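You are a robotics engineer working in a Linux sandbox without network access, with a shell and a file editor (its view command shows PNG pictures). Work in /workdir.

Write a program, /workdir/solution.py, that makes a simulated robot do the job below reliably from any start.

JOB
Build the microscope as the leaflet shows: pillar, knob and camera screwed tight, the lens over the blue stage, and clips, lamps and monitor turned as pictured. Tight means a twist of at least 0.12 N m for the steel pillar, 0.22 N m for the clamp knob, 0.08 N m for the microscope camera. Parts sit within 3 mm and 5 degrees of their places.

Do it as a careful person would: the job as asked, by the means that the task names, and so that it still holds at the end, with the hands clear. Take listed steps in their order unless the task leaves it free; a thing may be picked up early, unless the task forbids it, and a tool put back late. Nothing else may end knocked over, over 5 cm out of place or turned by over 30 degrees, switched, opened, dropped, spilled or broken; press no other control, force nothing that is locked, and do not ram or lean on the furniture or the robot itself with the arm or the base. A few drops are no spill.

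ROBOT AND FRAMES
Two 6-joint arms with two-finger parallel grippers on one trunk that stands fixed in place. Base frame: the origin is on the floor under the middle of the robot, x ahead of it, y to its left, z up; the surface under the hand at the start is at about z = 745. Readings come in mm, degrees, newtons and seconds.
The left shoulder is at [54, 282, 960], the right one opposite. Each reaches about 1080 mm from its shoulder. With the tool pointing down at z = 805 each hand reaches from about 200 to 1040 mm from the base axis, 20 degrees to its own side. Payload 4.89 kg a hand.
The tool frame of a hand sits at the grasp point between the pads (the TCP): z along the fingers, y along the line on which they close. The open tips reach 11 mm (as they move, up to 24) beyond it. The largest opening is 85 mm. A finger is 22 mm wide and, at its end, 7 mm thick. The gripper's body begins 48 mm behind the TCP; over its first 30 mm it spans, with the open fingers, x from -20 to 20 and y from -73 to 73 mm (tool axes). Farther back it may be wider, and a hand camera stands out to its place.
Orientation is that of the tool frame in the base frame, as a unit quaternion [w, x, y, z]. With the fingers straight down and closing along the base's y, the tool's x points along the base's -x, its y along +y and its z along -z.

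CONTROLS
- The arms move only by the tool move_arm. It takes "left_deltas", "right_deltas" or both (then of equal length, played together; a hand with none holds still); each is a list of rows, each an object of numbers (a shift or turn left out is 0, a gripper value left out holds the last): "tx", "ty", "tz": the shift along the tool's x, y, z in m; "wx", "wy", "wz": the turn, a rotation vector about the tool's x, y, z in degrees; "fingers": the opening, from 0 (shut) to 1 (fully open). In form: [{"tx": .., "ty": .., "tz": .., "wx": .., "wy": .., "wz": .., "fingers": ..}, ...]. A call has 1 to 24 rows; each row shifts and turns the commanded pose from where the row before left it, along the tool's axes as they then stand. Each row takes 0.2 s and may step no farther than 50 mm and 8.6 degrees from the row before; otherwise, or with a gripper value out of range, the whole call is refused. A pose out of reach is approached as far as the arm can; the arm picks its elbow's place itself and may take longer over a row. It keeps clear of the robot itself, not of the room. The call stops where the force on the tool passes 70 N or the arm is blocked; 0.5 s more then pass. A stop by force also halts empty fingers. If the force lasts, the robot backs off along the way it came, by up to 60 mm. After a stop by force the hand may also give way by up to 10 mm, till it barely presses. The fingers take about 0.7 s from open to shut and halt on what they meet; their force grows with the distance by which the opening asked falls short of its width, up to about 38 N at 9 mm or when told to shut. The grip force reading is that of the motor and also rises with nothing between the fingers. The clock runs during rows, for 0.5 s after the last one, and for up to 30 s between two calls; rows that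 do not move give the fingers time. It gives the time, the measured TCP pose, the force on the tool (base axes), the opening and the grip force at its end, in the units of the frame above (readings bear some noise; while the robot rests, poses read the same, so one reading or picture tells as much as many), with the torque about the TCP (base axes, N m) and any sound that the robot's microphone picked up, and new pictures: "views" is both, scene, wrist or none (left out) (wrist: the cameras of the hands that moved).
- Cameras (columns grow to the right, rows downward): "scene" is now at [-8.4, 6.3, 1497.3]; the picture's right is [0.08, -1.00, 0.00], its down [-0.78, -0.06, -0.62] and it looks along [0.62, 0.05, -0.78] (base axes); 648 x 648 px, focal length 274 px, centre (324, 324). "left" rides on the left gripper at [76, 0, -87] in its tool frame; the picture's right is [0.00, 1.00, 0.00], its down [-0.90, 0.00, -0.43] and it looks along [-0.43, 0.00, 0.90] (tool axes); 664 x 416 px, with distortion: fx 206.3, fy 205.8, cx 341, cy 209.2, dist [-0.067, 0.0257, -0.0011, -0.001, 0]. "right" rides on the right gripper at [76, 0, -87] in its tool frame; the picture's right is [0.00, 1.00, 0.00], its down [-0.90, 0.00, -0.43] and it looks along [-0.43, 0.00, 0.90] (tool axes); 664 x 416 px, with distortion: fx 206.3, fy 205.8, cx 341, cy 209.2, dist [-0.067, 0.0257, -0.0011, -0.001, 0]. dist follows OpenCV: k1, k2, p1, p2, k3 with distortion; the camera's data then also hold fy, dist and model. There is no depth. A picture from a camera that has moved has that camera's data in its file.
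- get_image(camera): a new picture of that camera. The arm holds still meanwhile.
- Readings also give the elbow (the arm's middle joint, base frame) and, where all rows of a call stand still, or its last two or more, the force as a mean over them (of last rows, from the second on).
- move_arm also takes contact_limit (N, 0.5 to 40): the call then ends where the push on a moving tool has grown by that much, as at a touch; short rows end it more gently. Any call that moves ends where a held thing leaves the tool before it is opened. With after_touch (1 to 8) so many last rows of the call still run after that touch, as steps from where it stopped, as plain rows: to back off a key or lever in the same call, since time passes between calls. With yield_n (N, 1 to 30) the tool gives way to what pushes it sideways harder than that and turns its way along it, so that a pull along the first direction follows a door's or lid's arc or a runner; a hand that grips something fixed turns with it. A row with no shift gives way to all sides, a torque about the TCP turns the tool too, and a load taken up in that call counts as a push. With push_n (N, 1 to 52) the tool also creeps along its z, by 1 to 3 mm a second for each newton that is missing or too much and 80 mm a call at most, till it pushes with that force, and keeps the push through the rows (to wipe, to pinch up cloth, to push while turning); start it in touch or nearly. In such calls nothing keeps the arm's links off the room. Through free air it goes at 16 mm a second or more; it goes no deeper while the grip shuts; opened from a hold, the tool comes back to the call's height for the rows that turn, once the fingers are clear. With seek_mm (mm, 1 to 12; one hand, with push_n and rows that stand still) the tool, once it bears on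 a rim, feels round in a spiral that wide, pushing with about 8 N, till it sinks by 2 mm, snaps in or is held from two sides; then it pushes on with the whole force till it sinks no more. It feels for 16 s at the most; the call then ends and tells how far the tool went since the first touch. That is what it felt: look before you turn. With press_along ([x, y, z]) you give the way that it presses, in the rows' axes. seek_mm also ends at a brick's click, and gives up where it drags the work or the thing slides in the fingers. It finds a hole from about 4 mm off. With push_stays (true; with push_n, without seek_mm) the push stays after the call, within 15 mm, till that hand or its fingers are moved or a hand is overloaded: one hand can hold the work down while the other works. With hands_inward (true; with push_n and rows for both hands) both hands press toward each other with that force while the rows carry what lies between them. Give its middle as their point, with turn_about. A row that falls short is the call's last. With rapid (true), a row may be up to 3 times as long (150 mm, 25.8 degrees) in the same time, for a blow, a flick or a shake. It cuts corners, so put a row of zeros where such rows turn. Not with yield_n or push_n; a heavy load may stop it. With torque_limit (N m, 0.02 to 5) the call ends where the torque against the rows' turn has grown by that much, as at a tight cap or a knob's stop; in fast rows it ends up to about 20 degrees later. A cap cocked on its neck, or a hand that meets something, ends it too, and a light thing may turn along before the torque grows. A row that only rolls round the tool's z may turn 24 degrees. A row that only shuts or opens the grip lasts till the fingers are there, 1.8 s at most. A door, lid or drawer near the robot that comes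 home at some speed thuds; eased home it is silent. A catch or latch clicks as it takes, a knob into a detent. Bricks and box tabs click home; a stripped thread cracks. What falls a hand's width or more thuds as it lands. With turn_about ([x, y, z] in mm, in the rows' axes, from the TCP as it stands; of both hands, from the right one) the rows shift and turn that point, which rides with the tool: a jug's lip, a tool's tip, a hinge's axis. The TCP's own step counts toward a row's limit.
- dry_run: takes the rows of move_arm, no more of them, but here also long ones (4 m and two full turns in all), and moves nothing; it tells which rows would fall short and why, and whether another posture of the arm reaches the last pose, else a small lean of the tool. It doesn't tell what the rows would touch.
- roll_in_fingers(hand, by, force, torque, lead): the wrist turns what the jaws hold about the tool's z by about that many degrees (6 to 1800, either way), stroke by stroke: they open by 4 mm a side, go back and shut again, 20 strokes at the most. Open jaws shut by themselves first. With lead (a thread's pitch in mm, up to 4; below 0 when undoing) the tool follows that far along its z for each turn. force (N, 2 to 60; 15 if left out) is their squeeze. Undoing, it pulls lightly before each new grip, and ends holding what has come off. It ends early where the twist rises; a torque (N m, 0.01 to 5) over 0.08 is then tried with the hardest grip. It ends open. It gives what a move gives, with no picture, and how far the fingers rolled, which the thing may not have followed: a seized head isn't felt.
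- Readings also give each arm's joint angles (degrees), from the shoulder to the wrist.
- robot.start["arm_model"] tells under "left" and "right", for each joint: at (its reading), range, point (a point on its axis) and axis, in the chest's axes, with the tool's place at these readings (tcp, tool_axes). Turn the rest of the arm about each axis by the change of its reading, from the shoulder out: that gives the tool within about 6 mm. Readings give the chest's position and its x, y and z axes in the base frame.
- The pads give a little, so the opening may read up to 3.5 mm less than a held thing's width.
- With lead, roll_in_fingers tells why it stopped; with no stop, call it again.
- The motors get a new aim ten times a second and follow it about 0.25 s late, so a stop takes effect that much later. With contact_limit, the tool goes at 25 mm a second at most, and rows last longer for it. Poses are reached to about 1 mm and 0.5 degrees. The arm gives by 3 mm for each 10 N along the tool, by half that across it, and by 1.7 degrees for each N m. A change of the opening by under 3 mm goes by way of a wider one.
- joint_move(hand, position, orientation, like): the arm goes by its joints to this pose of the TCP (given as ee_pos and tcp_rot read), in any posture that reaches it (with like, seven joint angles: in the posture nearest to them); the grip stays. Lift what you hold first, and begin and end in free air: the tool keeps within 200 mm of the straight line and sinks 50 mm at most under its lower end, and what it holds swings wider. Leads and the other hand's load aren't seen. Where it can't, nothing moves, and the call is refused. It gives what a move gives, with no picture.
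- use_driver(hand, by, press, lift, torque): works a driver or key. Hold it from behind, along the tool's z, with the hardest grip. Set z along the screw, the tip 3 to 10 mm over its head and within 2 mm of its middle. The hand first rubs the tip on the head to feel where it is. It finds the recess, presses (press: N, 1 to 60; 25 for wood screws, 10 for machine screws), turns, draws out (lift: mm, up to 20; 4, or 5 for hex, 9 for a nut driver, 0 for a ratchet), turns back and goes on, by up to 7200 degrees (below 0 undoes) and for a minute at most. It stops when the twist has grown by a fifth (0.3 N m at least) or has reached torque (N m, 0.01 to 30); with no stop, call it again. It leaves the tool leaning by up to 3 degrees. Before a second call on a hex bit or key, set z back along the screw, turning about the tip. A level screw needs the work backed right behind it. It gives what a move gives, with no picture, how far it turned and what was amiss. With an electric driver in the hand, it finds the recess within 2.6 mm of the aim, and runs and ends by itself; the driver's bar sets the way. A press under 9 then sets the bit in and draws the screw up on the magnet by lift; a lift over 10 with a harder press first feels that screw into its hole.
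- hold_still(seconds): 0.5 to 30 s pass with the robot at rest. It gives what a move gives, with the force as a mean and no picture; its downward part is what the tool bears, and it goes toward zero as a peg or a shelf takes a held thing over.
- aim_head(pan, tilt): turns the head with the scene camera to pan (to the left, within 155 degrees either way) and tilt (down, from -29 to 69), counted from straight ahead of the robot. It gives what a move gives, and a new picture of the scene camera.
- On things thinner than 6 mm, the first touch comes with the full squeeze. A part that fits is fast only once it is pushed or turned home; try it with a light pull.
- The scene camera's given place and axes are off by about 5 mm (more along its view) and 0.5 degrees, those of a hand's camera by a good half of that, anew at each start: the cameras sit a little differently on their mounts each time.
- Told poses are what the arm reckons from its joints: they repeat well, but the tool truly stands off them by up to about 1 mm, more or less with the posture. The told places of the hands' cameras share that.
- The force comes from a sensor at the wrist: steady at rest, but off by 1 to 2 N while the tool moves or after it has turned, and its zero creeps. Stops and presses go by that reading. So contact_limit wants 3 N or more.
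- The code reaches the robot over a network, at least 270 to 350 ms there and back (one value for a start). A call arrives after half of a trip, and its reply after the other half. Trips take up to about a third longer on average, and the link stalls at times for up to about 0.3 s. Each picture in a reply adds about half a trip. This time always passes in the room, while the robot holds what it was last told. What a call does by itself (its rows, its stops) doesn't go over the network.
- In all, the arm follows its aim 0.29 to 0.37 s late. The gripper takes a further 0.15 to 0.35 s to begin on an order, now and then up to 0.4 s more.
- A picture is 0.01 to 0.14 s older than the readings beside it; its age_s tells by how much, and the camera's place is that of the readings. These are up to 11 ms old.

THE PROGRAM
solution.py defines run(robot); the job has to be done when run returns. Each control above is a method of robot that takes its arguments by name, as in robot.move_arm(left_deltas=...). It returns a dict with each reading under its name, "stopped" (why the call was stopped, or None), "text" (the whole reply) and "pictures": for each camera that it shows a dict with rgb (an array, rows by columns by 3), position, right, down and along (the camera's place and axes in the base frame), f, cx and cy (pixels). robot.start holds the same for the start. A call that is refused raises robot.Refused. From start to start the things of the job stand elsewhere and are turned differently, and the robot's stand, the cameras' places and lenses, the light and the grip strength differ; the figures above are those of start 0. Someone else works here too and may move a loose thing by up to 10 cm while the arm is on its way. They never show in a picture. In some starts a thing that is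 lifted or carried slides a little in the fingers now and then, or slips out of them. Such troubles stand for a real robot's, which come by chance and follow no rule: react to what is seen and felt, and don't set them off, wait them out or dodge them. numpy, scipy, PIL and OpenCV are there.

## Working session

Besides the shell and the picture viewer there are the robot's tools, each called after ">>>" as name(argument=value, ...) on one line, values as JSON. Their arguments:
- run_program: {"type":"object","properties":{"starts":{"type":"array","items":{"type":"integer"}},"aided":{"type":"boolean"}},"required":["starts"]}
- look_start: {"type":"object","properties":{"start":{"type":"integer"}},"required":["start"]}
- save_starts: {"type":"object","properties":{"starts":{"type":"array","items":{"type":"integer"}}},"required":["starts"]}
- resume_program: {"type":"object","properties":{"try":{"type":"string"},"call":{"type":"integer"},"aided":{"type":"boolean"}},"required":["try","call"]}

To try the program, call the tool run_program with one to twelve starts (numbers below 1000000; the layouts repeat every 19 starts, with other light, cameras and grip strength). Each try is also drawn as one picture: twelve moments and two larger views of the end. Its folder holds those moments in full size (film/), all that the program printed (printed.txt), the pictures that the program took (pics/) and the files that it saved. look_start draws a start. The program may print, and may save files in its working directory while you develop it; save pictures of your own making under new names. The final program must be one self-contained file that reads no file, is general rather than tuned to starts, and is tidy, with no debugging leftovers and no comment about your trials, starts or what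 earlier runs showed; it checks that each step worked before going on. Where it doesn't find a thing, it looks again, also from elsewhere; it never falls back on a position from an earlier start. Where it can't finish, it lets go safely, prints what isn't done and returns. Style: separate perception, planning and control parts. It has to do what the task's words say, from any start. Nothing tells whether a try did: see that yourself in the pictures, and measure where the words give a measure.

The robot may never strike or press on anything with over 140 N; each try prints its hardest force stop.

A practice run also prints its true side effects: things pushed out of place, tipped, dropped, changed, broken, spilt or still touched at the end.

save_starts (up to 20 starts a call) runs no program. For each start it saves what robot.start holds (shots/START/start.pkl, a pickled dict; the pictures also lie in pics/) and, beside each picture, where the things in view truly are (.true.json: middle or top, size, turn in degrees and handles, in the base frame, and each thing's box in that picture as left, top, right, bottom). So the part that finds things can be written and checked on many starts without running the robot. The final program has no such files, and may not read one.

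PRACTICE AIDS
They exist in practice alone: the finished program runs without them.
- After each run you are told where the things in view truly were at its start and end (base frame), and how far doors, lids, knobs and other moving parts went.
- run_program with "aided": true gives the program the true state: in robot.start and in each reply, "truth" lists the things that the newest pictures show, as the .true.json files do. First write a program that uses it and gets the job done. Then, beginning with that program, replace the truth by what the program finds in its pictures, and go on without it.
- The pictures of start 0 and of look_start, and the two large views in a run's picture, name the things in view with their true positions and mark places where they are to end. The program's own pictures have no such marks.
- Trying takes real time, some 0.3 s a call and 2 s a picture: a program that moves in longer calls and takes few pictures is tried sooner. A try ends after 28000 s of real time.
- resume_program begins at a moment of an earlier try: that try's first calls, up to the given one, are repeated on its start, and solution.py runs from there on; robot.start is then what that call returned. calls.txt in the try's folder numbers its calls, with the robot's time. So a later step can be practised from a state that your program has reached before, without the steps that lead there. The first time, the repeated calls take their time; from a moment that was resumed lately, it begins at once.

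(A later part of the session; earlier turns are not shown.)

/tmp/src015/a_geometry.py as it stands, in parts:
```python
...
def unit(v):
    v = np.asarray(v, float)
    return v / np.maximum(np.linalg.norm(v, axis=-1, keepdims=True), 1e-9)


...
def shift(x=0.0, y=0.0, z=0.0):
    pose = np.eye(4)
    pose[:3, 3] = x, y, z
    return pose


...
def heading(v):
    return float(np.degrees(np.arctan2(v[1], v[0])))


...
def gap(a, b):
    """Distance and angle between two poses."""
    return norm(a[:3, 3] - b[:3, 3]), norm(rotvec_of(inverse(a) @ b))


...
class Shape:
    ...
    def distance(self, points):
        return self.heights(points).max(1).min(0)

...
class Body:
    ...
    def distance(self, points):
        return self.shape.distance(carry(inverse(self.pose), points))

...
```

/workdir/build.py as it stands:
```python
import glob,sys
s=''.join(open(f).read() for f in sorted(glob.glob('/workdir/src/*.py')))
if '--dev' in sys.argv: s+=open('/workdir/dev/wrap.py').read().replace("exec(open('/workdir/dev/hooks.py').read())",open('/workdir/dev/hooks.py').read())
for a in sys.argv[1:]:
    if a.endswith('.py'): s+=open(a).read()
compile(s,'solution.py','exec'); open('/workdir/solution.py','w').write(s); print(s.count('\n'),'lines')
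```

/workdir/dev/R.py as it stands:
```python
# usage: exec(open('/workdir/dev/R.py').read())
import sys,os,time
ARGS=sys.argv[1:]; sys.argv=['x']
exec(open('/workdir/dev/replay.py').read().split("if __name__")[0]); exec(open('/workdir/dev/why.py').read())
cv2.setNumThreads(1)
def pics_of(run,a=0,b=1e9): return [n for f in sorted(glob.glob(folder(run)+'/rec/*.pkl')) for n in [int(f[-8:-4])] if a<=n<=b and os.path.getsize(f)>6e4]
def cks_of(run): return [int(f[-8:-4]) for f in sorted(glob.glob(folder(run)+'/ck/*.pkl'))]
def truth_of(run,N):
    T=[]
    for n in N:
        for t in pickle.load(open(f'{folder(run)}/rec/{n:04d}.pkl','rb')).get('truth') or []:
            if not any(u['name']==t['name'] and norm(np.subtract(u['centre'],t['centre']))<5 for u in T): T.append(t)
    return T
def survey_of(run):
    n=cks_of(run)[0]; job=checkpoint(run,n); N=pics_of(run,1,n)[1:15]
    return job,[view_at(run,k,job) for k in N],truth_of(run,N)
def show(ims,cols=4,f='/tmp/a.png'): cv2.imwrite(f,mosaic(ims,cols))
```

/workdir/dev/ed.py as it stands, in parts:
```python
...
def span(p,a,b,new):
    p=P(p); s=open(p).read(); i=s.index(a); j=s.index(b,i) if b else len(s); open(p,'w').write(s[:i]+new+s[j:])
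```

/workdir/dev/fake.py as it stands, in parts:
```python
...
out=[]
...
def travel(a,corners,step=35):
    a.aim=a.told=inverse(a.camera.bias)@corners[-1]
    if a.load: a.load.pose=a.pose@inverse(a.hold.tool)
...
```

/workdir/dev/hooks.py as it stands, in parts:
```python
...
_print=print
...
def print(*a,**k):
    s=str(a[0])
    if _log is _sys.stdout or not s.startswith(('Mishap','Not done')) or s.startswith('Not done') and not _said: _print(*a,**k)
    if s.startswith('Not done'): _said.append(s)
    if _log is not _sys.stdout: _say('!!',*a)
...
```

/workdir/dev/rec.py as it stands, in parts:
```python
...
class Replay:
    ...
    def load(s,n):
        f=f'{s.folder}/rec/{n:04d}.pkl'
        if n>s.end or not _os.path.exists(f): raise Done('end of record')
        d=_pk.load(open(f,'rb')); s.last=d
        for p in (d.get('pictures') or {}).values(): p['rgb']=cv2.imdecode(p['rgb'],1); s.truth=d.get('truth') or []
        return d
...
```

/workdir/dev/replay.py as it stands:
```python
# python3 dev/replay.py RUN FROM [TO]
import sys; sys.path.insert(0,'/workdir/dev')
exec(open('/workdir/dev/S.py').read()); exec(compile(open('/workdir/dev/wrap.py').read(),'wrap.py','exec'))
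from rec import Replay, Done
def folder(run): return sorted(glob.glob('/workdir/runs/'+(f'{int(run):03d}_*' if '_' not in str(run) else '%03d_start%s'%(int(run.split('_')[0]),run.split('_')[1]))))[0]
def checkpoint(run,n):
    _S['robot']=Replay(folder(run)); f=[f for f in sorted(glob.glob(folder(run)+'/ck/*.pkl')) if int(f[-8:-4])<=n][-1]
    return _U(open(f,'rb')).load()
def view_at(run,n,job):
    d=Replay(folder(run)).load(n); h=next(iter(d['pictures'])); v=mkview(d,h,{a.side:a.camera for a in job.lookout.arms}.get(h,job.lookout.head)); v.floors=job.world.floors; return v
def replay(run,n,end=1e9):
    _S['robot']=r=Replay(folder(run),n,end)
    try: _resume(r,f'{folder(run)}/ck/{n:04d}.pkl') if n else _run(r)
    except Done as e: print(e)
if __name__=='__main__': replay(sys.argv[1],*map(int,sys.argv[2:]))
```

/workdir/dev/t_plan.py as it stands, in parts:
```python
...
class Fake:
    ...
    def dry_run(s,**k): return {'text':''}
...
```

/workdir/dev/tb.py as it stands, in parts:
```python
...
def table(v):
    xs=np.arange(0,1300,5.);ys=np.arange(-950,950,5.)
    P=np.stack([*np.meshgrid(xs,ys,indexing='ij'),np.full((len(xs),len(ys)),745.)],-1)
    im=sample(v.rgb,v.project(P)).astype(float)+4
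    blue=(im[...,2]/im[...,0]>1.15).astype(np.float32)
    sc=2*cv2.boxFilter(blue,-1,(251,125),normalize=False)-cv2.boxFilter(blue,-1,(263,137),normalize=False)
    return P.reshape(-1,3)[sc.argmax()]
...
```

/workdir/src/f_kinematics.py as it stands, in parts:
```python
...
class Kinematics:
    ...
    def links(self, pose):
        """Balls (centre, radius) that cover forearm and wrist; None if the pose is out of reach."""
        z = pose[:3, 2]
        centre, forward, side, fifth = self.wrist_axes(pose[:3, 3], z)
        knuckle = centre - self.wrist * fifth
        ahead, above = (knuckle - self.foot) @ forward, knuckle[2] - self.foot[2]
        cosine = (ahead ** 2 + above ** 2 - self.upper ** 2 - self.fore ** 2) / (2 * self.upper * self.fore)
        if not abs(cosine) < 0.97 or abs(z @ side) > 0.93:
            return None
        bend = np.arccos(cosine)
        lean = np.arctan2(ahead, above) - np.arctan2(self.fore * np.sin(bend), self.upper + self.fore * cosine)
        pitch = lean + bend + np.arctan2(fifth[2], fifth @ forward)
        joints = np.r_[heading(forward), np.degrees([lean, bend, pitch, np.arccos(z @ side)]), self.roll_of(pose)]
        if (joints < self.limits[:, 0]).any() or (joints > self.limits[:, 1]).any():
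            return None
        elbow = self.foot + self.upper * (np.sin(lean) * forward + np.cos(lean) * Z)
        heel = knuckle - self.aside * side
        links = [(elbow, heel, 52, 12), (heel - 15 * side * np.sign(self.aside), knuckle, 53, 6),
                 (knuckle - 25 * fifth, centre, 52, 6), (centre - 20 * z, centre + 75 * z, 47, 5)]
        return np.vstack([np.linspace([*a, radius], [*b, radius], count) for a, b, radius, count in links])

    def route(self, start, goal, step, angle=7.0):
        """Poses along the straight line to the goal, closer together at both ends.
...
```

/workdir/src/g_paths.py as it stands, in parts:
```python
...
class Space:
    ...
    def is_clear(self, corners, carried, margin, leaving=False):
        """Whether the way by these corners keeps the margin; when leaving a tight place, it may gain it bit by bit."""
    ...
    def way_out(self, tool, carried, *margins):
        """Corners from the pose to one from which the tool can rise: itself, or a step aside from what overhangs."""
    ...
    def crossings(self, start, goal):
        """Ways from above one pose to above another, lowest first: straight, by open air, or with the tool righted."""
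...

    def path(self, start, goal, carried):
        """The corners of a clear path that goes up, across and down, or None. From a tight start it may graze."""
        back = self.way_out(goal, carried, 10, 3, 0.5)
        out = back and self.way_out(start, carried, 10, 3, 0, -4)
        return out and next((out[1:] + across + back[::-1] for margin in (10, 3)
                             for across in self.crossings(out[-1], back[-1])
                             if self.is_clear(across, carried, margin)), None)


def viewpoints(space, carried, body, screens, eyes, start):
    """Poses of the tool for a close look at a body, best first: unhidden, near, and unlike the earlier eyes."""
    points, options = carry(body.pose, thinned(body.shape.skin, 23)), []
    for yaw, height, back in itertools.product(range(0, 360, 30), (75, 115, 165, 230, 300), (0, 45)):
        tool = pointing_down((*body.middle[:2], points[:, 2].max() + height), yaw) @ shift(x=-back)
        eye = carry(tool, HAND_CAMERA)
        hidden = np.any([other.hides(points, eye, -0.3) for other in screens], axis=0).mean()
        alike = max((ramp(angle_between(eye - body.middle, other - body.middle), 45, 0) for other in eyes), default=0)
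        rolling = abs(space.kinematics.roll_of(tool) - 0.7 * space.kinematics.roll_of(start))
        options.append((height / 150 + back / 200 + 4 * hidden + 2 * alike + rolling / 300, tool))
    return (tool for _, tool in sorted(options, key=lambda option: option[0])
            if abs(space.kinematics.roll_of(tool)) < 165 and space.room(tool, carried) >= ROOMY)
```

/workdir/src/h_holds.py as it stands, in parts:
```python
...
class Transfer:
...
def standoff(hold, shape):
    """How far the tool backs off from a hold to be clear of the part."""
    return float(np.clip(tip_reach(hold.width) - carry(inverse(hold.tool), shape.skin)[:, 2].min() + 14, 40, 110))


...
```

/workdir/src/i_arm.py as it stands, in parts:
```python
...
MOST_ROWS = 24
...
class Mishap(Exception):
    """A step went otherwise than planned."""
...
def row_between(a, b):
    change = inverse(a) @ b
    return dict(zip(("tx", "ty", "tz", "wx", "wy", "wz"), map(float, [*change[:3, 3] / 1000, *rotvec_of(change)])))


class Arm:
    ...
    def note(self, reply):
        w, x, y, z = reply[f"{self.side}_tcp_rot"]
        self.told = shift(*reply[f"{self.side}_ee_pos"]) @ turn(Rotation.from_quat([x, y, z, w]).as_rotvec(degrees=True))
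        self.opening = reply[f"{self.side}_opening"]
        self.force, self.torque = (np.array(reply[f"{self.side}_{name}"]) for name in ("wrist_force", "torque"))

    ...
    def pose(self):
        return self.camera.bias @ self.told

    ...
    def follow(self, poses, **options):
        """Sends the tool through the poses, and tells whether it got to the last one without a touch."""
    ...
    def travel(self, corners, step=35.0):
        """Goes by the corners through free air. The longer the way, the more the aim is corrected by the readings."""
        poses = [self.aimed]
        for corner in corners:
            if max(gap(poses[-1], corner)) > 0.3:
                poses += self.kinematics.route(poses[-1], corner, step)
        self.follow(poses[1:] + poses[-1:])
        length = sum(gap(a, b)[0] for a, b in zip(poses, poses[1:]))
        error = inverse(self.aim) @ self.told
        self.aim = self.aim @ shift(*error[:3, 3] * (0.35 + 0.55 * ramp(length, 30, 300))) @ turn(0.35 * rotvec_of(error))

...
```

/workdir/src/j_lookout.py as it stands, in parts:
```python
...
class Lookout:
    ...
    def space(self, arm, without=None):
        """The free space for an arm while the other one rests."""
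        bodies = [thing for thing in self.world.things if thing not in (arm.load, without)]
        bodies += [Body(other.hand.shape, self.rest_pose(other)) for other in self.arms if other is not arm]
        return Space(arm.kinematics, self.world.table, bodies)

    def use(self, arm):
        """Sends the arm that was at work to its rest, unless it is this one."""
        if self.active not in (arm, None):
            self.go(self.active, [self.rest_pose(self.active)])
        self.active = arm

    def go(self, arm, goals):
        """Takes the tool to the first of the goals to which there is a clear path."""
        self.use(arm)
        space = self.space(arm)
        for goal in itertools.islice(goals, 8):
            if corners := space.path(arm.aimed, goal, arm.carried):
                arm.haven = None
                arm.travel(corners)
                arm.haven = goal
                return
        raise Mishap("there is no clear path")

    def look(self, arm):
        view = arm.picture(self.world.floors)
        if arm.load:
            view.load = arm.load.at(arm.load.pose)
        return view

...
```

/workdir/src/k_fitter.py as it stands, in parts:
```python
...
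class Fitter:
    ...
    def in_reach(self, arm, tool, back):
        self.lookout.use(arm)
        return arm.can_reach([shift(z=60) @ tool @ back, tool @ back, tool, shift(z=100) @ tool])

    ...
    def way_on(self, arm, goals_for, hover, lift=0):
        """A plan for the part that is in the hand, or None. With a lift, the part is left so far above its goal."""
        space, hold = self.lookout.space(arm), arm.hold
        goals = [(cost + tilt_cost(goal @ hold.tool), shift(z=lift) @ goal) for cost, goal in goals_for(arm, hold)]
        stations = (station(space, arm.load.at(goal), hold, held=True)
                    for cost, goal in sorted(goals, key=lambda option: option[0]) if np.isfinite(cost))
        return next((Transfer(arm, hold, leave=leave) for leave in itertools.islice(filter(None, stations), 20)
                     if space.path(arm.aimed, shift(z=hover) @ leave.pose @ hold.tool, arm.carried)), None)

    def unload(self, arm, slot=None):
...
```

```bash
cd /workdir && cat > dev/reach.py <<'E'
import pickle,sys,glob
for f in sorted(glob.glob(sys.argv[1]+'/rec/*.pkl')):
    import os
    if os.path.getsize(f)>6e4: continue
    d=pickle.load(open(f,'rb'))
    if 'call' not in d or 'text' not in d: continue
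    name,kw=d['call']; h=next((k[:-7] for k in kw if 'deltas' in k),None)
    if name=='move_arm' and ('out of reach' in d['text'] or 'blocked' in (d['stopped'] or '')):
        print(f.split('/')[1],f[-8:-4],h,len(kw[h+'_deltas']),[round(x) for x in d.get(h+'_ee_pos')],[round(x) for x in d.get(h+'_joint angles')],[l[62:200] for l in d['text'].split('\n') if 'reach' in l],(d['stopped'] or '')[30:90])
E
for d in runs/019_* runs/020_*; do python3 dev/reach.py $d; done | awk '!/meet the other arm/ || c++<2' | cut -c1-260; sed -n '/^ 154/,/^ 430/p' runs/020_start63/trace.txt | grep -v "track\|confirm\|none" | cut -c1-150 | awk '/ plan /{p=$0;next} p{print p;p=""} {print}'
```

```text
020_start63 0250 left 11 [336, -110, 863] [70, 39, 0, 111, 165, 151, 73] ['7 (row 7: the arm would meet the other arm; short by 5.0 mm and 1.0 degrees)'] 
020_start63 0254 left 10 [336, -111, 892] [70, 36, 0, 111, 161, 151, 73] ['3 (row 3: the arm would meet the other arm; short by 4.0 mm and 0.0 degrees)'] 
020_start63 0407 left 24 [346, -87, 805] [33, 50, 0, 135, 238, 56, 157] []  the arm was blocked (forearm on something outside); the com
020_start63 0416 left 7 [334, -100, 818] [65, 47, 0, 122, 217, 132, -149] ["4 (row 4: the arm would meet the robot's body; short by 3.0 mm and 0.0 degrees)"] 
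020_start63 0469 left 4 [347, -86, 803] [32, 50, 0, 134, 236, 54, 155] [] the arm was blocked (forearm on something outside); the comm
020_start63 0472 left 4 [348, -86, 790] [32, 52, 0, 134, 237, 54, 155] [] the arm was blocked (forearm on something outside); the comm
 154 seated  stage clip sc0.51 tilt0 err[ 0.6 -0.2  0.1] truetilt0 dyaw-0.6 off seat [-0.1 -0.1 0.2 0. -0.1 0.4]
 154 ==  spot lamp cpu104
 161 examine  spot lamp sc0.54 tilt95 err[ 0.4  0.2 -1.5] truetilt100
 230 plan left lean60 w6 costs 3.5 0.2 0.0 open 18 18 20.7s
 239 pinch 6 6.5 [-0.4  0.3  0. ]
 240 set down
 245   in hand 0.57 [-1.5 5.1 0.2 28.6 2.9 16.2]
 245 !! Mishap: the spot lamp slid in the fingers.
 246 ==  spot lamp cpu129
 246 UNLOAD
 249   in hand 0.42 [ 0.9 1.1 0.6 6.5 -1.2 2.6]
 250 !! Mishap: a pose was out of reach.
 251 ==  spot lamp cpu130
 251 UNLOAD
 253   in hand 0.48 [ 0. 0.1 -0.1 0.3 0. 0.2]
 254 !! Mishap: a pose was out of reach.
 255 ==  spot lamp cpu130
 255 UNLOAD
 257   in hand 0.55 [0.2 1.3 0.1 7.3 0.7 4. ]
 258 !! Mishap: a pose was out of reach.
 259 ==  spot lamp cpu131
 259 UNLOAD
 259 set down
 262   in hand 0.54 [-0.5 1.1 -0.2 5.8 3.2 3.7]
 264   touch 4.2 short [-0.5 -3.2 -1.8]
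 266 ==  spot lamp cpu131
 274 examine  spot lamp sc0.48 tilt107 err[ 0.  -0.6 -1. ] truetilt106
 346 plan left lean75 w16 costs 1.7 0.2 0.3 open 28 28 10.2s
 355 pinch 16 16.8 [ 0.3  0.2 -0.7]
 356 set down
 359   in hand 0.45 [ 0.5 4.7 -3. 17.4 1.2 4.6]
 359 !! Mishap: the spot lamp slid in the fingers.
 360 ==  spot lamp cpu147
 360 UNLOAD
 360 set down
 362   in hand 0.44 [ -0.8 -1.2 3. -11.1 -0.3 -2.7]
 366 ==  spot lamp cpu147
 371 examine  spot lamp sc0.48 tilt90 err[ 1.7 -0.  -0. ] truetilt90
 389 plan left lean60 w16 costs 0.9 0.5 0.1 open 28 28 1.6s
 398 pinch 16 16.8 [0.  0.2 0. ]
 403   in hand 0.48 [-1. -0.2 -0.8 -1. -0.3 0.6]
 405   in hand 0.45 [ 0.1 -0.1 0.1 -0.7 0.1 0.4]
 408 !! Mishap: stopped in row 24 (left hand): the arm was blocked (forearm on something outside); the commanded pose is now the measured one.
 409 ==  spot lamp cpu151
 409 UNLOAD
 413   in hand 0.43 [ 0. 0.2 -0. 1. -0.1 -0.6]
 415   in hand 0.45 [-0. 0.1 -0.1 0.3 -0.1 -0.2]
 416 !! Mishap: a pose was out of reach.
 417 ==  spot lamp cpu151
 417 UNLOAD
 417 set down
 422   in hand 0.46 [ 2.1 0.7 1.1 6.5 -3.5 -3.7]
 424   touch 3.2 short [ 1.  -1.7  1.2]
 426 ==  spot lamp cpu152
 431 examine  spot lamp sc0.51 tilt90 err[0.5 0.2 0.2] truetilt90
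 449 plan left lean60 w16 costs 0.7 0.4 0.1 open 28 28 1.3s
 459 pinch 16 16.8 [-0.1 -0.6 -0.1]
 464   in hand 0.55 [-0.9 -0.1 -0.6 -0.8 0.1 0.5]
 466   in hand 0.55 [-0.1 0.1 -0.1 0.3 0. -0.2]
 468   touch 4.5 short [-3.1  3.9  0.2]
 469   SEEK [-0.8  0.5 12.5]
 471 lowered 1.6 force [-2.9  3.9  1.3]
 478   MOVED brass washer [-4.  7.  0.] yaw 1.0 tilt 0 0
 481 seated  spot lamp sc0.62 tilt1 err[ 0.  -0.4 -0.4] truetilt2 dyaw0.1 off seat [ -0.1 -0. -0.2 -0.8 0.9 -43.5]
 481 swivel 43.5
 483 plan right lean0 w16 costs 0.4 0.0 0.0 open 28 28 0.2s
 492 pinch 16 16.8 [-0.1 -0.3  0.1]
 497   MOVED spot lamp [-6.  9.  0.] yaw 43.0 tilt 2 3
 500 seated  spot lamp sc0.60 tilt2 err[ 0.3 -0.7 -1. ] truetilt3 dyaw-0.0 off seat [-0.1 -0.2 -0.5 -1.6 1.5 -0.7]
 500 ==  spot lamp cpu159
 507 examine  spot lamp sc0.06 tilt0 err[130.6 -68.3  25.1] truetilt98
 513 stock  spot lamp sc0.52 tilt97 err[ 0.5 -0.2 -0.9] truetilt98; missing []
 513 !! Mishap: the spot lamp was not where it had been seen.
 514 ==  spot lamp cpu162
 519 examine  spot lamp sc0.48 tilt103 err[ 1.4 -0.1 -0.7] truetilt98
 524 stock  brass washer sc0.76 tilt0 err[ 0.8 -0.9  0.8] truetilt0; missing []
 524 !! Mishap: the brass washer was not where it had been seen.
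 525 ==  spot lamp cpu165
 530 examine  spot lamp sc0.51 tilt103 err[ 1.2 -0.3 -0.8] truetilt98
 532 plan left lean45 w16 costs 1.5 0.0 0.0 open 28 28 0.4s
 541 pinch 16 16.8 [0.3 0.3 0.2]
 545   in hand 0.46 [ 0. -0.1 -0. -0.1 -0. -0.1]
 547   in hand 0.54 [ 0. 0.1 -0. 0.1 0. 0.1]
 549   touch 7.6 short [-0.9 -0.5 -1.5]
 550   SEEK [-0.9  0.1 -6. ]
 550 lowered 0.1 force [-2.5 -0.1  0.2]
 558 seated  spot lamp sc0.67 tilt2 err[ 0.9  0.1 -0.8] truetilt3 dyaw0.2 off seat [-0.2 0.3 -0. 2. 1.3 -9.2]
 558 swivel 9.2
 560 plan left lean0 w16 costs 0.4 0.0 0.0 open 28 28 0.1s
 568 pinch 16 16.8 [-0.1  0.1  0.4]
 573   MOVED spot lamp [2. 2. 0.] yaw 9.0 tilt 3 3
 576 seated  spot lamp sc0.62 tilt3 err[ 0.4 -0.5 -1. ] truetilt3 dyaw-0.3 off seat [-0.3 0.6 -0.2 2.4 1.1 -0.6]
 585 seated  stage clip sc0.55 tilt0 err[-0.1  0.2 -0.9] truetilt0 dyaw0.0 off seat [ 0.2 0. -0.8 -0. -0. 0.2]
 590 seated  stage clip sc0.53 tilt0 err[ 0.5 -0.2 -0.1] truetilt0 dyaw-0.5 off seat [-0.2 -0.3 -0.2 0.1 -0. 0.7]
 595 seated  spot lamp sc0.61 tilt2 err[ 0.3 -0.9 -1.1] truetilt3 dyaw-0.3 off seat [-0.1 -0.2 -0.8 -1.6 1.5 -0.9]
 595 ==  steel pillar cpu174
 600 examine  steel pillar sc0.55 tilt0 err[ 0.8 -0.2 -0.1] truetilt0
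 602 plan right lean0 w20 costs 0.0 0.0 0.0 open 32 32 0.2s
 610 pinch 20 19.9 [ 0.3 -0.3  0.1]
 614   in hand 0.39 [ 0. -0. 0. 0.1 -0. 0. ]
 616   in hand 0.40 [-0.1 -0. -0. 0. -0.1 -0. ]
 618   touch 1.8 short [-0.3  0.6  0.6]
 618 lowered 6.3 force [-0.3  0.6  0.6]
 625 seated  steel pillar sc0.51 tilt0 err[ 0.9 -0.8  0.7] truetilt0 off seat [ 0. -0.  6.8 0.  0. -131.7]
 627 plan right lean0 w20 costs 0.0 0.0 0.0 open 32 32 0.1s
 635 roll False 720.0 [-0.4 -0.5 -2.2]
 636 roll True 666.0 [-0.4  0.3 -1.8]
 637 roll True 0.0 [0. 0. 0.]
 640   MOVED steel pillar [ 0.  0. -6.] yaw 0.0 tilt 0 0
 643 seated  steel pillar sc0.51 tilt0 err[ 0.9 -0.9  0.4] truetilt0 off seat [ 0.1 0. 0.3 -0. 0. -0. ]
 643 ==  spacer sleeve cpu180
 648 examine  spacer sleeve sc0.63 tilt0 err[ 0.1  0.3 -0.4] truetilt0
 650 plan right lean15 w30 costs 0.2 0.0 0.0 open 42 42 0.2s
 659 pinch 30 30.0 [0.6 0.2 0.1]
 662   in hand 0.58 [-0.4 -0.1 1.7 0.1 0.2 0. ]
 664   in hand 0.59 [ 0. -0.1 0. 0.1 0. 0. ]
 670 lowered -1.6 force [-0.1  2.4  0.4]
 676 seated  spacer sleeve sc0.63 tilt0 err[ 1.   0.1 -0.3] truetilt0 off seat [ -0.1 -0.3 -0.5 0. -0. -75. ]
 676 ==  focus arm cpu183
 682 examine  focus arm sc0.59 tilt0 err[ 0.3 -0.1 -0.4] truetilt0 dyaw0.1
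 684 plan right lean0 w40 costs 0.1 0.0 0.0 open 52 52 0.2s
 692 pinch 40 40.0 [0.4 0.2 1. ]
 697   in hand 0.52 [ 0.1 0.4 -0. -0.3 -0.1 -0.4]
 699   in hand 0.55 [ 0.2 0.3 0. 0.1 -0.2 0. ]
 703   touch 2.2 short [-0.5 -1.  -1.5]
 703 lowered 0.7 force [ 0.5 -3.9 -1.8]
 709 seated  focus arm sc0.55 tilt0 err[ 0.2 -0.2 -0. ] truetilt2 dyaw-0.0 off seat [-0.3 -0.2 -2.3 -0. 0. 0.1]
 709 ==  brass washer cpu188
 715 examine  brass washer sc0.74 tilt0 err[ 0.6 -0.7  0.7] truetilt0
 719 plan right lean0 w34 costs 0.0 0.0 0.0 open 46 46 0.4s
 721 !! Mishap: a pose was out of reach.
 725 ==  brass washer cpu189
 731 examine  brass washer sc0.75 tilt0 err[ 0.8 -0.7  0.7] truetilt0
 735 plan right lean0 w34 costs 0.0 0.0 0.0 open 46 46 0.4s
 737 !! Mishap: a pose was out of reach.
 741 ==  brass washer cpu190
 747 examine  brass washer sc0.73 tilt0 err[ 0.7 -0.7  0.5] truetilt0
 751 plan right lean0 w34 costs 0.0 0.0 0.0 open 46 46 0.5s
 753 !! Mishap: a pose was out of reach.
 757 ==  brass washer cpu192
 757 MAKE ROOM
 763 stock  brass washer sc0.49 tilt0 err[ 0.9 -1.   0.5] truetilt0; missing []
 763 ==  brass washer cpu193
 767 examine  brass washer sc0.70 tilt0 err[ 0.9 -0.7  0.5] truetilt0
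 770 plan right lean0 w34 costs 0.0 0.0 0.0 open 46 46 0.7s
 772 !! Mishap: a pose was out of reach.
 776 ==  brass washer cpu194
 782 examine  brass washer sc0.75 tilt0 err[ 0.8 -0.6  0.7] truetilt0
 786 plan right lean0 w34 costs 0.0 0.0 0.0 open 46 46 0.4s
 788 !! Mishap: a pose was out of reach.
 792 ==  brass washer cpu196
 798 examine  brass washer sc0.75 tilt0 err[ 0.8 -0.8  0.5] truetilt0
 802 plan right lean0 w34 costs 0.0 0.0 0.0 open 46 46 0.4s
 804 !! Mishap: a pose was out of reach.
 808 ==  brass washer cpu197
 808 MAKE ROOM
 814 stock  brass washer sc0.49 tilt0 err[ 0.8 -0.9  0.5] truetilt0; missing []
 814 ==  brass washer cpu198
 818 examine  brass washer sc0.71 tilt0 err[ 1.  -0.8  0.4] truetilt0
 821 plan right lean0 w34 costs 0.0 0.0 0.0 open 46 46 1.0s
 823 !! Mishap: a pose was out of reach.
 827 ==  brass washer cpu200
 833 examine  brass washer sc0.75 tilt0 err[ 0.6 -0.7  0.6] truetilt0
 837 plan right lean0 w34 costs 0.0 0.0 0.0 open 46 46 0.5s
 839 !! Mishap: a pose was out of reach.
 843 ==  brass washer cpu202
 849 examine  brass washer sc0.74 tilt0 err[ 0.9 -0.9  0.6] truetilt0
 853 plan right lean0 w34 costs 0.0 0.0 0.0 open 46 46 0.6s
 855 !! Mishap: a pose was out of reach.
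 859 ==  brass washer cpu203
 859 MAKE ROOM
 865 stock  brass washer sc0.48 tilt0 err[ 1.  -0.7  0.6] truetilt0; missing []
 865 ==  brass washer cpu204
 869 examine  brass washer sc0.71 tilt0 err[ 1.1 -0.7  0.6] truetilt0
 872 plan right lean0 w34 costs 0.0 0.0 0.0 open 46 46 0.4s
 874 !! Mishap: a pose was out of reach.
 878 ==  brass washer cpu206
 884 examine  brass washer sc0.75 tilt0 err[ 0.7 -0.8  0.6] truetilt0
 888 plan right lean0 w34 costs 0.0 0.0 0.0 open 46 46 0.6s
 890 !! Mishap: a pose was out of reach.
 894 ==  brass washer cpu207
 900 examine  brass washer sc0.75 tilt0 err[ 0.8 -0.8  0.8] truetilt0
 904 plan right lean0 w34 costs 0.0 0.0 0.0 open 46 46 0.6s
 906 !! Mishap: a pose was out of reach.
 910 ==  brass washer cpu209
 910 MAKE ROOM
 916 stock  brass washer sc0.49 tilt0 err[ 0.9 -0.9  0.6] truetilt0; missing []
 918 !! Not done: the brass washer is not in its place.
 918 !! Not done: the clamp knob is not in its place.
 918 !! Not done: the zoom lens is not in its place.
 918 !! Not done: the microscope camera is not in its place.
 918 !! Not done: the small monitor is not in its place.
 918 !! END calls 919 pictures 152 real 1668 cpu 210 mem 296
```

View /workdir/runs/020_start63/film.png

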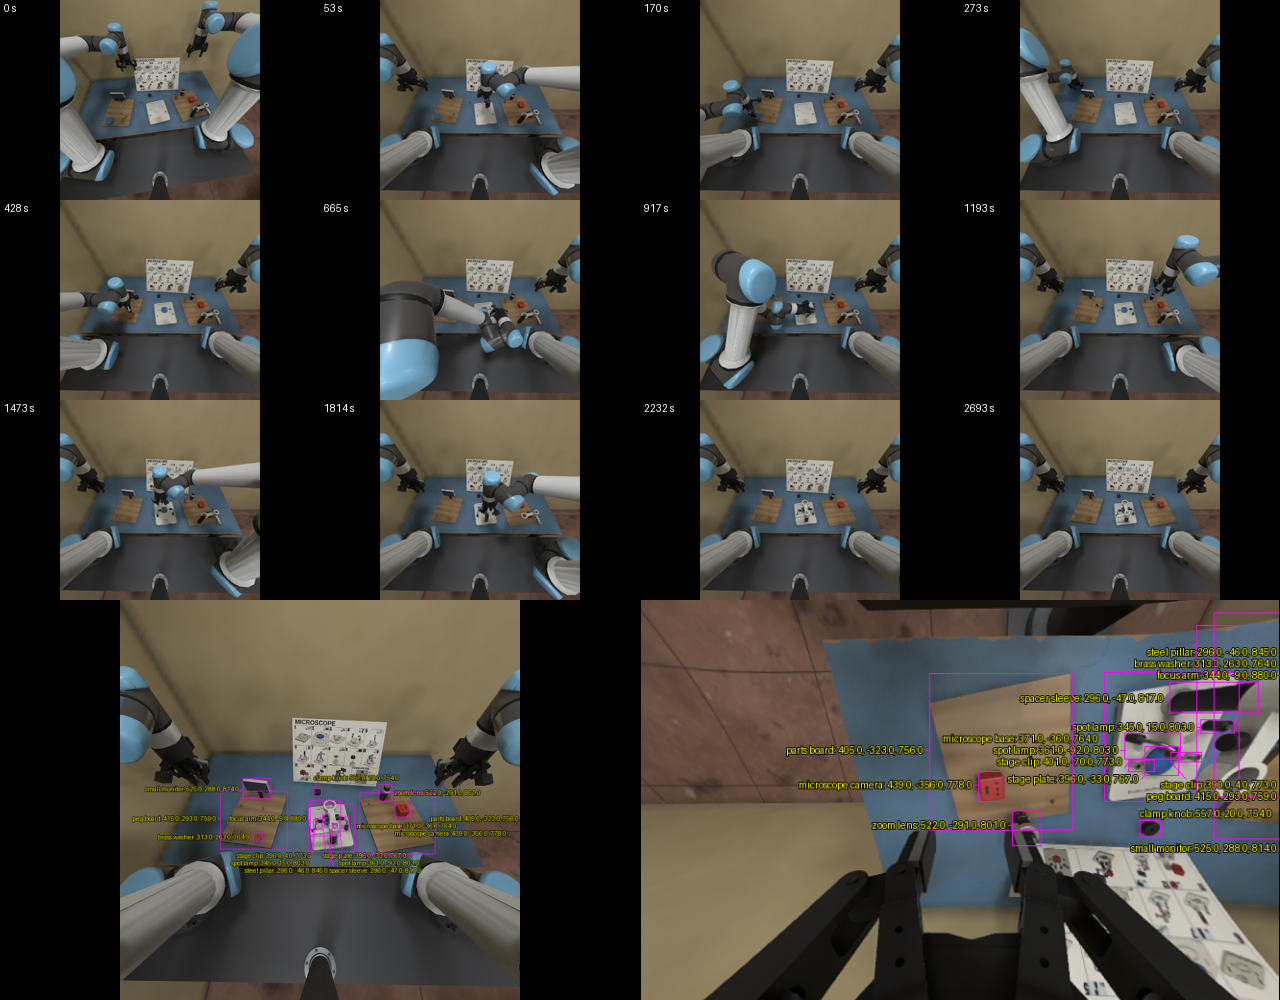

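```bash
cd /workdir && export OMP_NUM_THREADS=1 && cat > /tmp/t.py <<'E'
exec(open('/workdir/dev/R.py').read())
job=checkpoint('20_63',409); W=job.world; arm=job.lookout.arms[0]; K=arm.kinematics
_print(K.foot,K.upper,K.fore,K.aside,K.wrist,K.hand)
st=pickle.load(open(folder('20_63')+'/rec/0000.pkl','rb')); _print(np.array(st['arm_model']['left']['point'])+st['chest position'], st['left_joint angles'])
sp=job.lookout.space(arm)
for n in (407,469,472):
    arm.note(pickle.load(open(folder('20_63')+'/rec/%04d.pkl'%n,'rb')))
    L=K.links(arm.pose)
    _print(n,arm.pose[:3,3],arm.pose[:3,2])
    for i in (0,10,11,12,17,18,23): _print('  ',i,L[i],min((round(float((b.distance(L[i:i+1,:3])-L[i,3]).min()),1),getattr(getattr(b,'kind',None),'name','hand')) for b,_,_ in sp.boxes))
    break
_print(W.table.pose[:3,3],heading(W.table.pose[:3,0]))
import shutil
F=sorted(glob.glob(folder('20_63')+'/film/*')); _print([f.split('/')[-1] for f in F])
show([cv2.resize(cv2.imread(F[i])[y:y+324,x:x+324],(648,648),interpolation=cv2.INTER_CUBIC) for i,x,y in ((1,250,130),(5,200,200))],2)
E
python3 /tmp/t.py
```

```text
[ 60.  419.8 959.9] 424.97691375232193 391.9660264868025 -133.96382999999997 100.00798000000003 242.0433200000001
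[[  60.   419.8  959.9]
 [  31.4  284.8  959.9]
 [  31.4  284.8  959.9]
 [ 204.3  382.1 1357.9]
 [ 570.8  304.4 1242.7]
 [ 544.5  180.2 1242.7]
 [ 642.3  159.4 1142.7]] [12.0, 20.5, 0.0, 86.6, 107.1, 90.0, 12.0]
407 [346.7 -87.2 805.4] [ 0.3 -0.8 -0.5]
   0 [ 331.5  244.2 1235.7   52. ] (311.5, 'small monitor')
   10 [310.5 257.8 880.2  52. ] (55.2, 'peg board')
   11 [308.4 259.2 844.7  52. ] (26.6, 'brass washer')
   12 [316.5 271.8 844.7  53. ] (18.7, 'peg board')
   17 [235.6 146.7 844.7  53. ] (36.7, 'peg board')
   18 [223.1 154.8 824.6  52. ] (17.6, 'peg board')
   23 [285.7 114.3 924.9  52. ] (91.1, 'stage clip')
[512.6  -4.2 745. ] 0.002847348967305685
['00_0s.png', '01_53s.png', '02_170s.png', '03_273s.png', '04_428s.png', '05_665s.png', '06_917s.png', '07_1193s.png', '08_1473s.png', '09_1814s.png', '10_2232s.png', '11_2693s.png']
```

View /tmp/a.png

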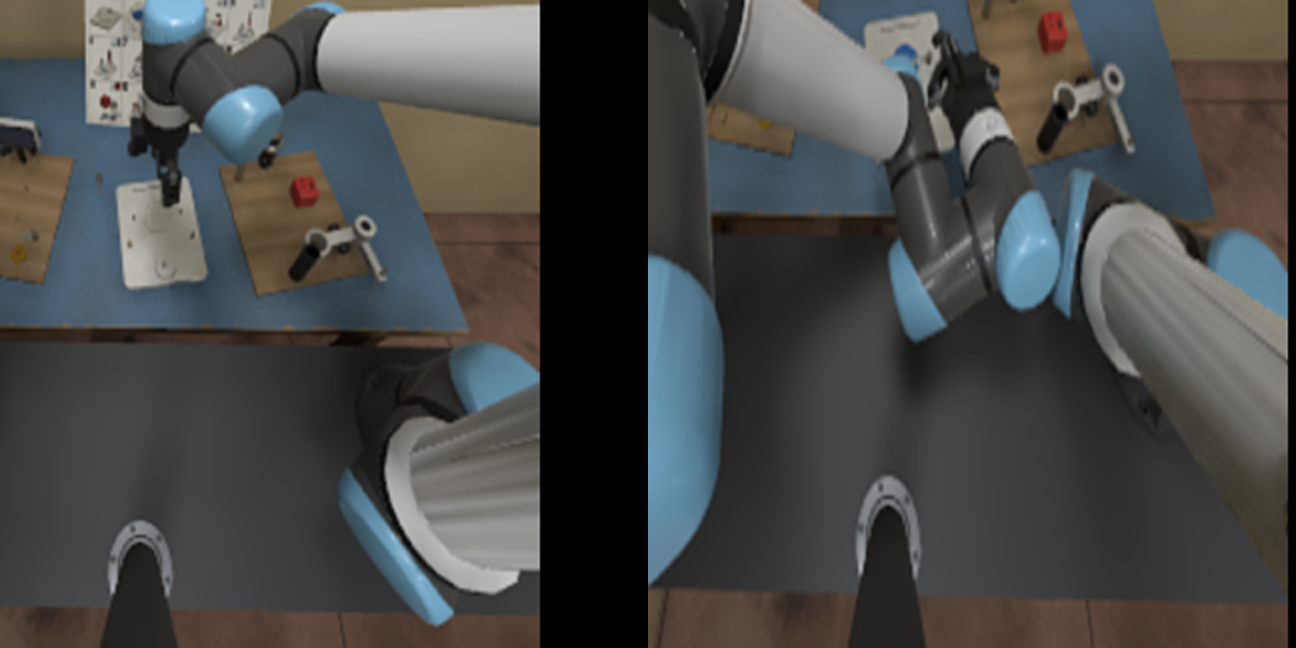

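```bash
cd /workdir && export OMP_NUM_THREADS=1 && cat > /tmp/e.py <<'E'
import sys; sys.path.insert(0,'/workdir/dev'); from ed import *
sub('f','''        links = [(elbow, heel, 52, 12), (heel - 15 * side * np.sign(self.aside), knuckle, 53, 6),
                 (knuckle - 25 * fifth, centre, 52, 6), (centre - 20 * z, centre + 75 * z, 47, 5)]
''','''        links = [(elbow, heel + 40 * unit(heel - elbow), 55, 13), (heel - 25 * side * np.sign(self.aside), knuckle, 53, 6),
                 (knuckle - 40 * fifth, centre, 52, 6), (centre - 40 * z, centre + 75 * z, 47, 6)]
''')
span('g','    def path(self','def viewpoints','''    def paths(self, start, goal, carried):
        """The corners of clear paths that go up, across and down. From a tight start they may graze."""
        back = self.way_out(goal, carried, 10, 3, 0.5)
        if out := back and self.way_out(start, carried, 10, 3, 0, -4):
            yield from (out[1:] + across + back[::-1] for margin in (10, 3)
                        for across in self.crossings(out[-1], back[-1]) if self.is_clear(across, carried, margin))


''')
span('j','    def go(self','    def look(self','''    def go(self, arm, goals):
        """Takes the tool to the first of the goals to which there is a clear path that the arm can follow."""
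        self.use(arm)
        space = self.space(arm)
        paths, unchecked = itertools.tee(corners for goal in itertools.islice(goals, 8)
                                         for corners in itertools.islice(space.paths(arm.aimed, goal, arm.carried), 5))
        corners = next(itertools.chain(filter(arm.can_reach, paths), unchecked), None)
        if not corners:
            raise Mishap("there is no clear path")
        arm.haven = None
        arm.travel(corners)
        arm.haven = corners[-1]

''')
sub('k','''        return next((Transfer(arm, hold, leave=leave) for leave in itertools.islice(filter(None, stations), 20)
                     if space.path(arm.aimed, shift(z=hover) @ leave.pose @ hold.tool, arm.carried)), None)
''','''        for leave in itertools.islice(filter(None, stations), 20):
            tool, back = leave.pose @ hold.tool, shift(z=-standoff(hold, arm.load.shape))
            if any(space.paths(arm.aimed, shift(z=hover) @ tool, arm.carried)) and self.in_reach(arm, tool, back):
                return Transfer(arm, hold, leave=leave)
        return None
''')
sub('i','''        poses = [self.aimed]
        for corner in corners:
            poses += self.kinematics.route(poses[-1], corner, 500, 120)[2:-3] + [corner]
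        rows = [row_between(a, b) for a, b in zip(poses, poses[1:])]
        return "fall short" not in self.robot.dry_run(**{f"{self.side}_deltas": rows[:MOST_ROWS]})["text"]
''','''        poses = [self.aimed]
        for corner in corners:
            if max(gap(poses[-1], corner)) > 0.3:
                poses += self.kinematics.route(poses[-1], corner, 400, 100)[2:-3] + [corner]
        rows = [row_between(a, b) for a, b in zip(poses, poses[1:])][:MOST_ROWS] or [{}]
        return "fall short" not in self.robot.dry_run(**{f"{self.side}_deltas": rows})["text"]
''')
E
python3 /tmp/e.py; python3 build.py --dev; grep -n "path\|can_reach" dev/fake.py; python3 - <<'E'
import pickle,glob,os,collections
c=collections.Counter()
for f in sorted(glob.glob('runs/020_start63/rec/*.pkl')):
    if os.path.getsize(f)>6e4: continue
    d=pickle.load(open(f,'rb'))
    if d.get('call',[0])[0]=='dry_run':
        import re
        c[re.sub(r'[\d.]+ (mm|deg)','N',d['text'].replace('\n',' '))[:230]]+=1
for k,v in c.most_common(6): print(v,k)
E
awk '$1>=725' runs/020_start84/trace.txt | grep "seated\|!!\|swivel\|MOVED\|track base" | cut -c1-150
```

```text
2661 lines
11:Arm.pinch=pinch; Arm.creep=lambda a,g,*x:travel(a,[g]) or True; Arm.follow=lambda a,p,**k:travel(a,p) or True; Arm.roll=lambda *a:True; Arm.can_reach=lambda *a:True
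148 every row is in reach
29 left hand would fall short: row 3, 4 (row 3: the arm would meet the robot's body; short by N and Nrees; another posture of the arm reaches the last pose)
13 left hand would fall short: row 4, 5 (row 4: the arm would meet the robot's body; short by N and Nrees; another posture of the arm reaches the last pose)
5 left hand would fall short: row 3, 4, 5, 6 (row 3: the arm would meet the other arm; short by N and Nrees; no clear posture reaches the last pose from here; it does with the tool turned by [-7.0, -2.0, -13.0] degrees about the bas
4 left hand would fall short: row 4 (row 4: the arm would meet the robot's body; short by N and Nrees; another posture of the arm reaches the last pose)
3 left hand would fall short: row 5 (row 5: the arm would meet the robot's body; short by N and Nrees; another posture of the arm reaches the last pose)
 746 seated  microscope camera sc0.53 tilt2 err[ 0.3  0.3 -1.7] truetilt0 dyaw-0.4 off seat [ 2.7 0.1 -0.6 2.2 -1. -164.1]
 753 seated  microscope camera sc0.49 tilt2 err[ 0.1  0.1 -1.3] truetilt0 dyaw0.1 off seat [ 2.6 -0.1 -0.  2.2 -1. -163.6]
 773 !! Mishap: the microscope camera was not on its seat.
 776   MOVED microscope camera [ 1.  2. -2.] yaw -58.0 tilt 0 0
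 779 seated  microscope camera sc0.43 tilt0 err[-0.9  0.6 -1.5] truetilt0 dyaw1.1 off seat [ 0.5 0.1 -0.1 0. -0. 168.6]
 784 seated  focus arm sc0.48 tilt0 err[ 0.2  0.7 -1. ] truetilt0 dyaw-0.2 off seat [ 0.3 -1.1 0.1 -0. -0. -0.9]
 784 swivel 0.9
 802 seated  focus arm sc0.48 tilt0 err[ 0.1 -0.1 -1.2] truetilt0 dyaw0.5 off seat [ 0.3 -1. 0.1 -0. -0. -0.2]
 835 seated  small monitor sc0.68 tilt0 err[ 0.3 -0.3 -2.9] truetilt0 dyaw0.2 off seat [-0.1 0. -0.8 0.1 -0.3 -0.3]
 842 seated  stage clip sc0.43 tilt0 err[-0.1 -0.  -1.3] truetilt0 dyaw0.1 off seat [ 0.2 -0.4 -0.7 -0.1 0.3 0.4]
 847 seated  stage clip sc0.44 tilt0 err[ 1.   0.7 -0.8] truetilt0 dyaw0.3 off seat [ 0.4 -0.2 -0.7 0.3 0.2 0.6]
 852 seated  spot lamp sc0.56 tilt3 err[ 0.4  0.6 -1.6] truetilt3 dyaw1.7 off seat [ 0.8 0.1 -0.8 1. -2.4 1.2]
 858 seated  spot lamp sc0.60 tilt3 err[-0.1  0.1 -1. ] truetilt3 dyaw1.4 off seat [ 0.5 -0.4 -0.5 -2.3 -1.1 3.4]
 858 swivel -3.4
 875   MOVED spot lamp [1. 1. 0.] yaw -5.0 tilt 3 3
 875   MOVED focus arm [-1.  2.  2.] yaw -2.0 tilt 2 0
 875   MOVED zoom lens [1. 5. 0.] yaw -54.0 tilt 0 0
 875   MOVED small monitor [-3.  0.  0.] yaw -3.0 tilt 0 0
 875   MOVED microscope camera [0. 4. 0.] yaw 2.0 tilt 0 0
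 878 seated  spot lamp sc0.61 tilt2 err[ 0.3  0.1 -1.5] truetilt3 dyaw0.5 off seat [ 0.8 -0.3 -1. -2.2 -0.5 -1.3]
 883 seated  focus arm sc0.42 tilt0 err[ 0.2 -0.1 -1.2] truetilt0 dyaw0.2 off seat [ 0.1 -1.1 -0.2 -0. -0. -2.5]
 883 swivel 2.5
 901   MOVED zoom lens [ 0. -4.  0.] yaw 2.0 tilt 0 0
 901   MOVED microscope camera [-1. -4.  0.] yaw 2.0 tilt 0 0
 904 seated  focus arm sc0.48 tilt0 err[-0.2  0.1 -1.3] truetilt0 dyaw-0.0 off seat [ 0.2 -1.1 -0.4 -0. -0. -0.7]
 909 seated  small monitor sc0.69 tilt0 err[ 0.4  0.4 -1.9] truetilt0 dyaw0.6 off seat [-0.1 0. -0.2 0.2 -0.3 -0.4]
 916 seated  stage clip sc0.42 tilt0 err[ 0.1 -0.  -2.1] truetilt0 dyaw-0.1 off seat [ 0.2 -0.5 -1.7 0. 0.3 0.2]
 921 seated  stage clip sc0.42 tilt0 err[ 0.7  0.6 -0.8] truetilt0 dyaw0.7 off seat [ 0.4 -0.3 -0.8 0.3 0.2 1. ]
 926 seated  spot lamp sc0.63 tilt2 err[ 0.3  0.8 -1. ] truetilt3 dyaw-1.1 off seat [ 0.8 0. -1.2 1.3 -1.9 -1.6]
 932 seated  spot lamp sc0.59 tilt2 err[ 0.5  0.2 -1.9] truetilt3 dyaw-0.7 off seat [ 0.8 -0.3 -1.6 -2.1 -1.2 -2.6]
 932 swivel 2.6
 950   MOVED spot lamp [-1. -1.  0.] yaw 4.0 tilt 3 1
 953 seated  spot lamp sc0.58 tilt0 err[ 0.2 -0.1 -1.5] truetilt1 dyaw0.6 off seat [ 0.9 -0.3 -2. -0.5 0. 3.4]
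 953 swivel -4.7
 971   MOVED zoom lens [0. 4. 0.] yaw -8.0 tilt 0 0
 971   MOVED microscope camera [1. 4. 0.] yaw -8.0 tilt 0 0
 974 seated  spot lamp sc0.59 tilt1 err[-0.1  1.2 -2.5] truetilt3 dyaw0.7 off seat [ 1.1 -0.3 -2.9 -0.7 0. 3.3]
 981   track base 0.63 [-0. 1. -1.1 -0. -0. -0.7]
 981 !! Mishap: the base was not where it had been seen.
 988 seated  spot lamp sc0.55 tilt2 err[ 0.5  0.5 -2.6] truetilt3 dyaw0.9 off seat [ 1. -0.2 -1.9 -1.8 -1.3 2. ]
 993 seated  focus arm sc0.43 tilt0 err[-0.2  0.3 -1.1] truetilt0 dyaw-0.0 off seat [-0.1 -1.1 -0.1 -0. -0. -2.7]
 993 swivel 2.7
1008   MOVED zoom lens [ 0. -4.  0.] yaw 3.0 tilt 0 0
1008   MOVED small monitor [ 3. -1.  0.] yaw 3.0 tilt 0 0
1008   MOVED microscope camera [ 0. -5.  0.] yaw 3.0 tilt 0 0
1011 seated  focus arm sc0.42 tilt0 err[-0.1 -0.3 -1.3] truetilt0 dyaw0.3 off seat [-0. -1.3 -0.4 -0. -0. -0.4]
1018 seated  small monitor sc0.64 tilt0 err[ 0.   0.1 -2.9] truetilt0 dyaw-0.6 off seat [-0.1 -0. -1.2 0.4 -0.2 -0.8]
1025 seated  stage clip sc0.45 tilt0 err[-0.2  0.1 -1.9] truetilt0 dyaw-0.3 off seat [ 0.2 -0.5 -1.5 0.1 0.3 0. ]
1031 seated  stage clip sc0.47 tilt1 err[ 0.8  0.8 -0.5] truetilt0 dyaw0.4 off seat [ 0.4 -0.3 -0.6 0.5 0.1 0.8]
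1037 seated  spot lamp sc0.64 tilt2 err[ 0.3  0.7 -1.7] truetilt3 dyaw-0.0 off seat [ 0.8 0. -1.4 1.3 -2. -0.5]
1043 seated  spot lamp sc0.53 tilt3 err[ 0.4  0.4 -1.9] truetilt3 dyaw1.5 off seat [ 1. -0.2 -1.6 -2.1 -1.4 2.5]
1043 swivel -2.5
1060   MOVED zoom lens [0. 4. 0.] yaw 4.0 tilt 0 0
1060   MOVED small monitor [-3.  0.  0.] yaw -2.0 tilt 0 0
1060   MOVED microscope camera [0. 5. 0.] yaw 4.0 tilt 0 0
1063 seated  spot lamp sc0.57 tilt2 err[ 0.8  0.6 -2. ] truetilt2 dyaw-0.0 off seat [ 1. -0.3 -2.1 -1.5 -0.9 0.3]
1068 seated  focus arm sc0.42 tilt0 err[ 0.2 -0.1 -0.8] truetilt0 dyaw0.1 off seat [-0.1 -1.4 0. -0. -0. -2.5]
1068 swivel 2.5
1084   MOVED zoom lens [-1. -3.  0.] yaw 2.0 tilt 0 0
1084   MOVED microscope camera [-1. -3.  0.] yaw 1.0 tilt 0 0
1087 seated  focus arm sc0.42 tilt0 err[-0.5  0.3 -1.4] truetilt0 dyaw-0.2 off seat [-0.2 -1.5 -0.5 -0.1 -0. -0.9]
1087 swivel 1.4
1104   MOVED focus arm [ 1. -3.  0.] yaw 3.0 tilt 0 0
1104   MOVED small monitor [4. 0. 0.] yaw 3.0 tilt 0 0
1107 seated  focus arm sc0.42 tilt0 err[-0.  -0.  -1.4] truetilt0 dyaw0.1 off seat [-0.1 -1.6 -0.5 -0.1 -0. 0.4]
1114 seated  small monitor sc0.65 tilt0 err[ 0.1  0.1 -2.8] truetilt0 dyaw-0.5 off seat [ 0.1 -0.2 -1. 0.4 -0.1 -0.5]
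1116 !! END calls 1117 pictures 260 real 2758 cpu 394 mem 302
```

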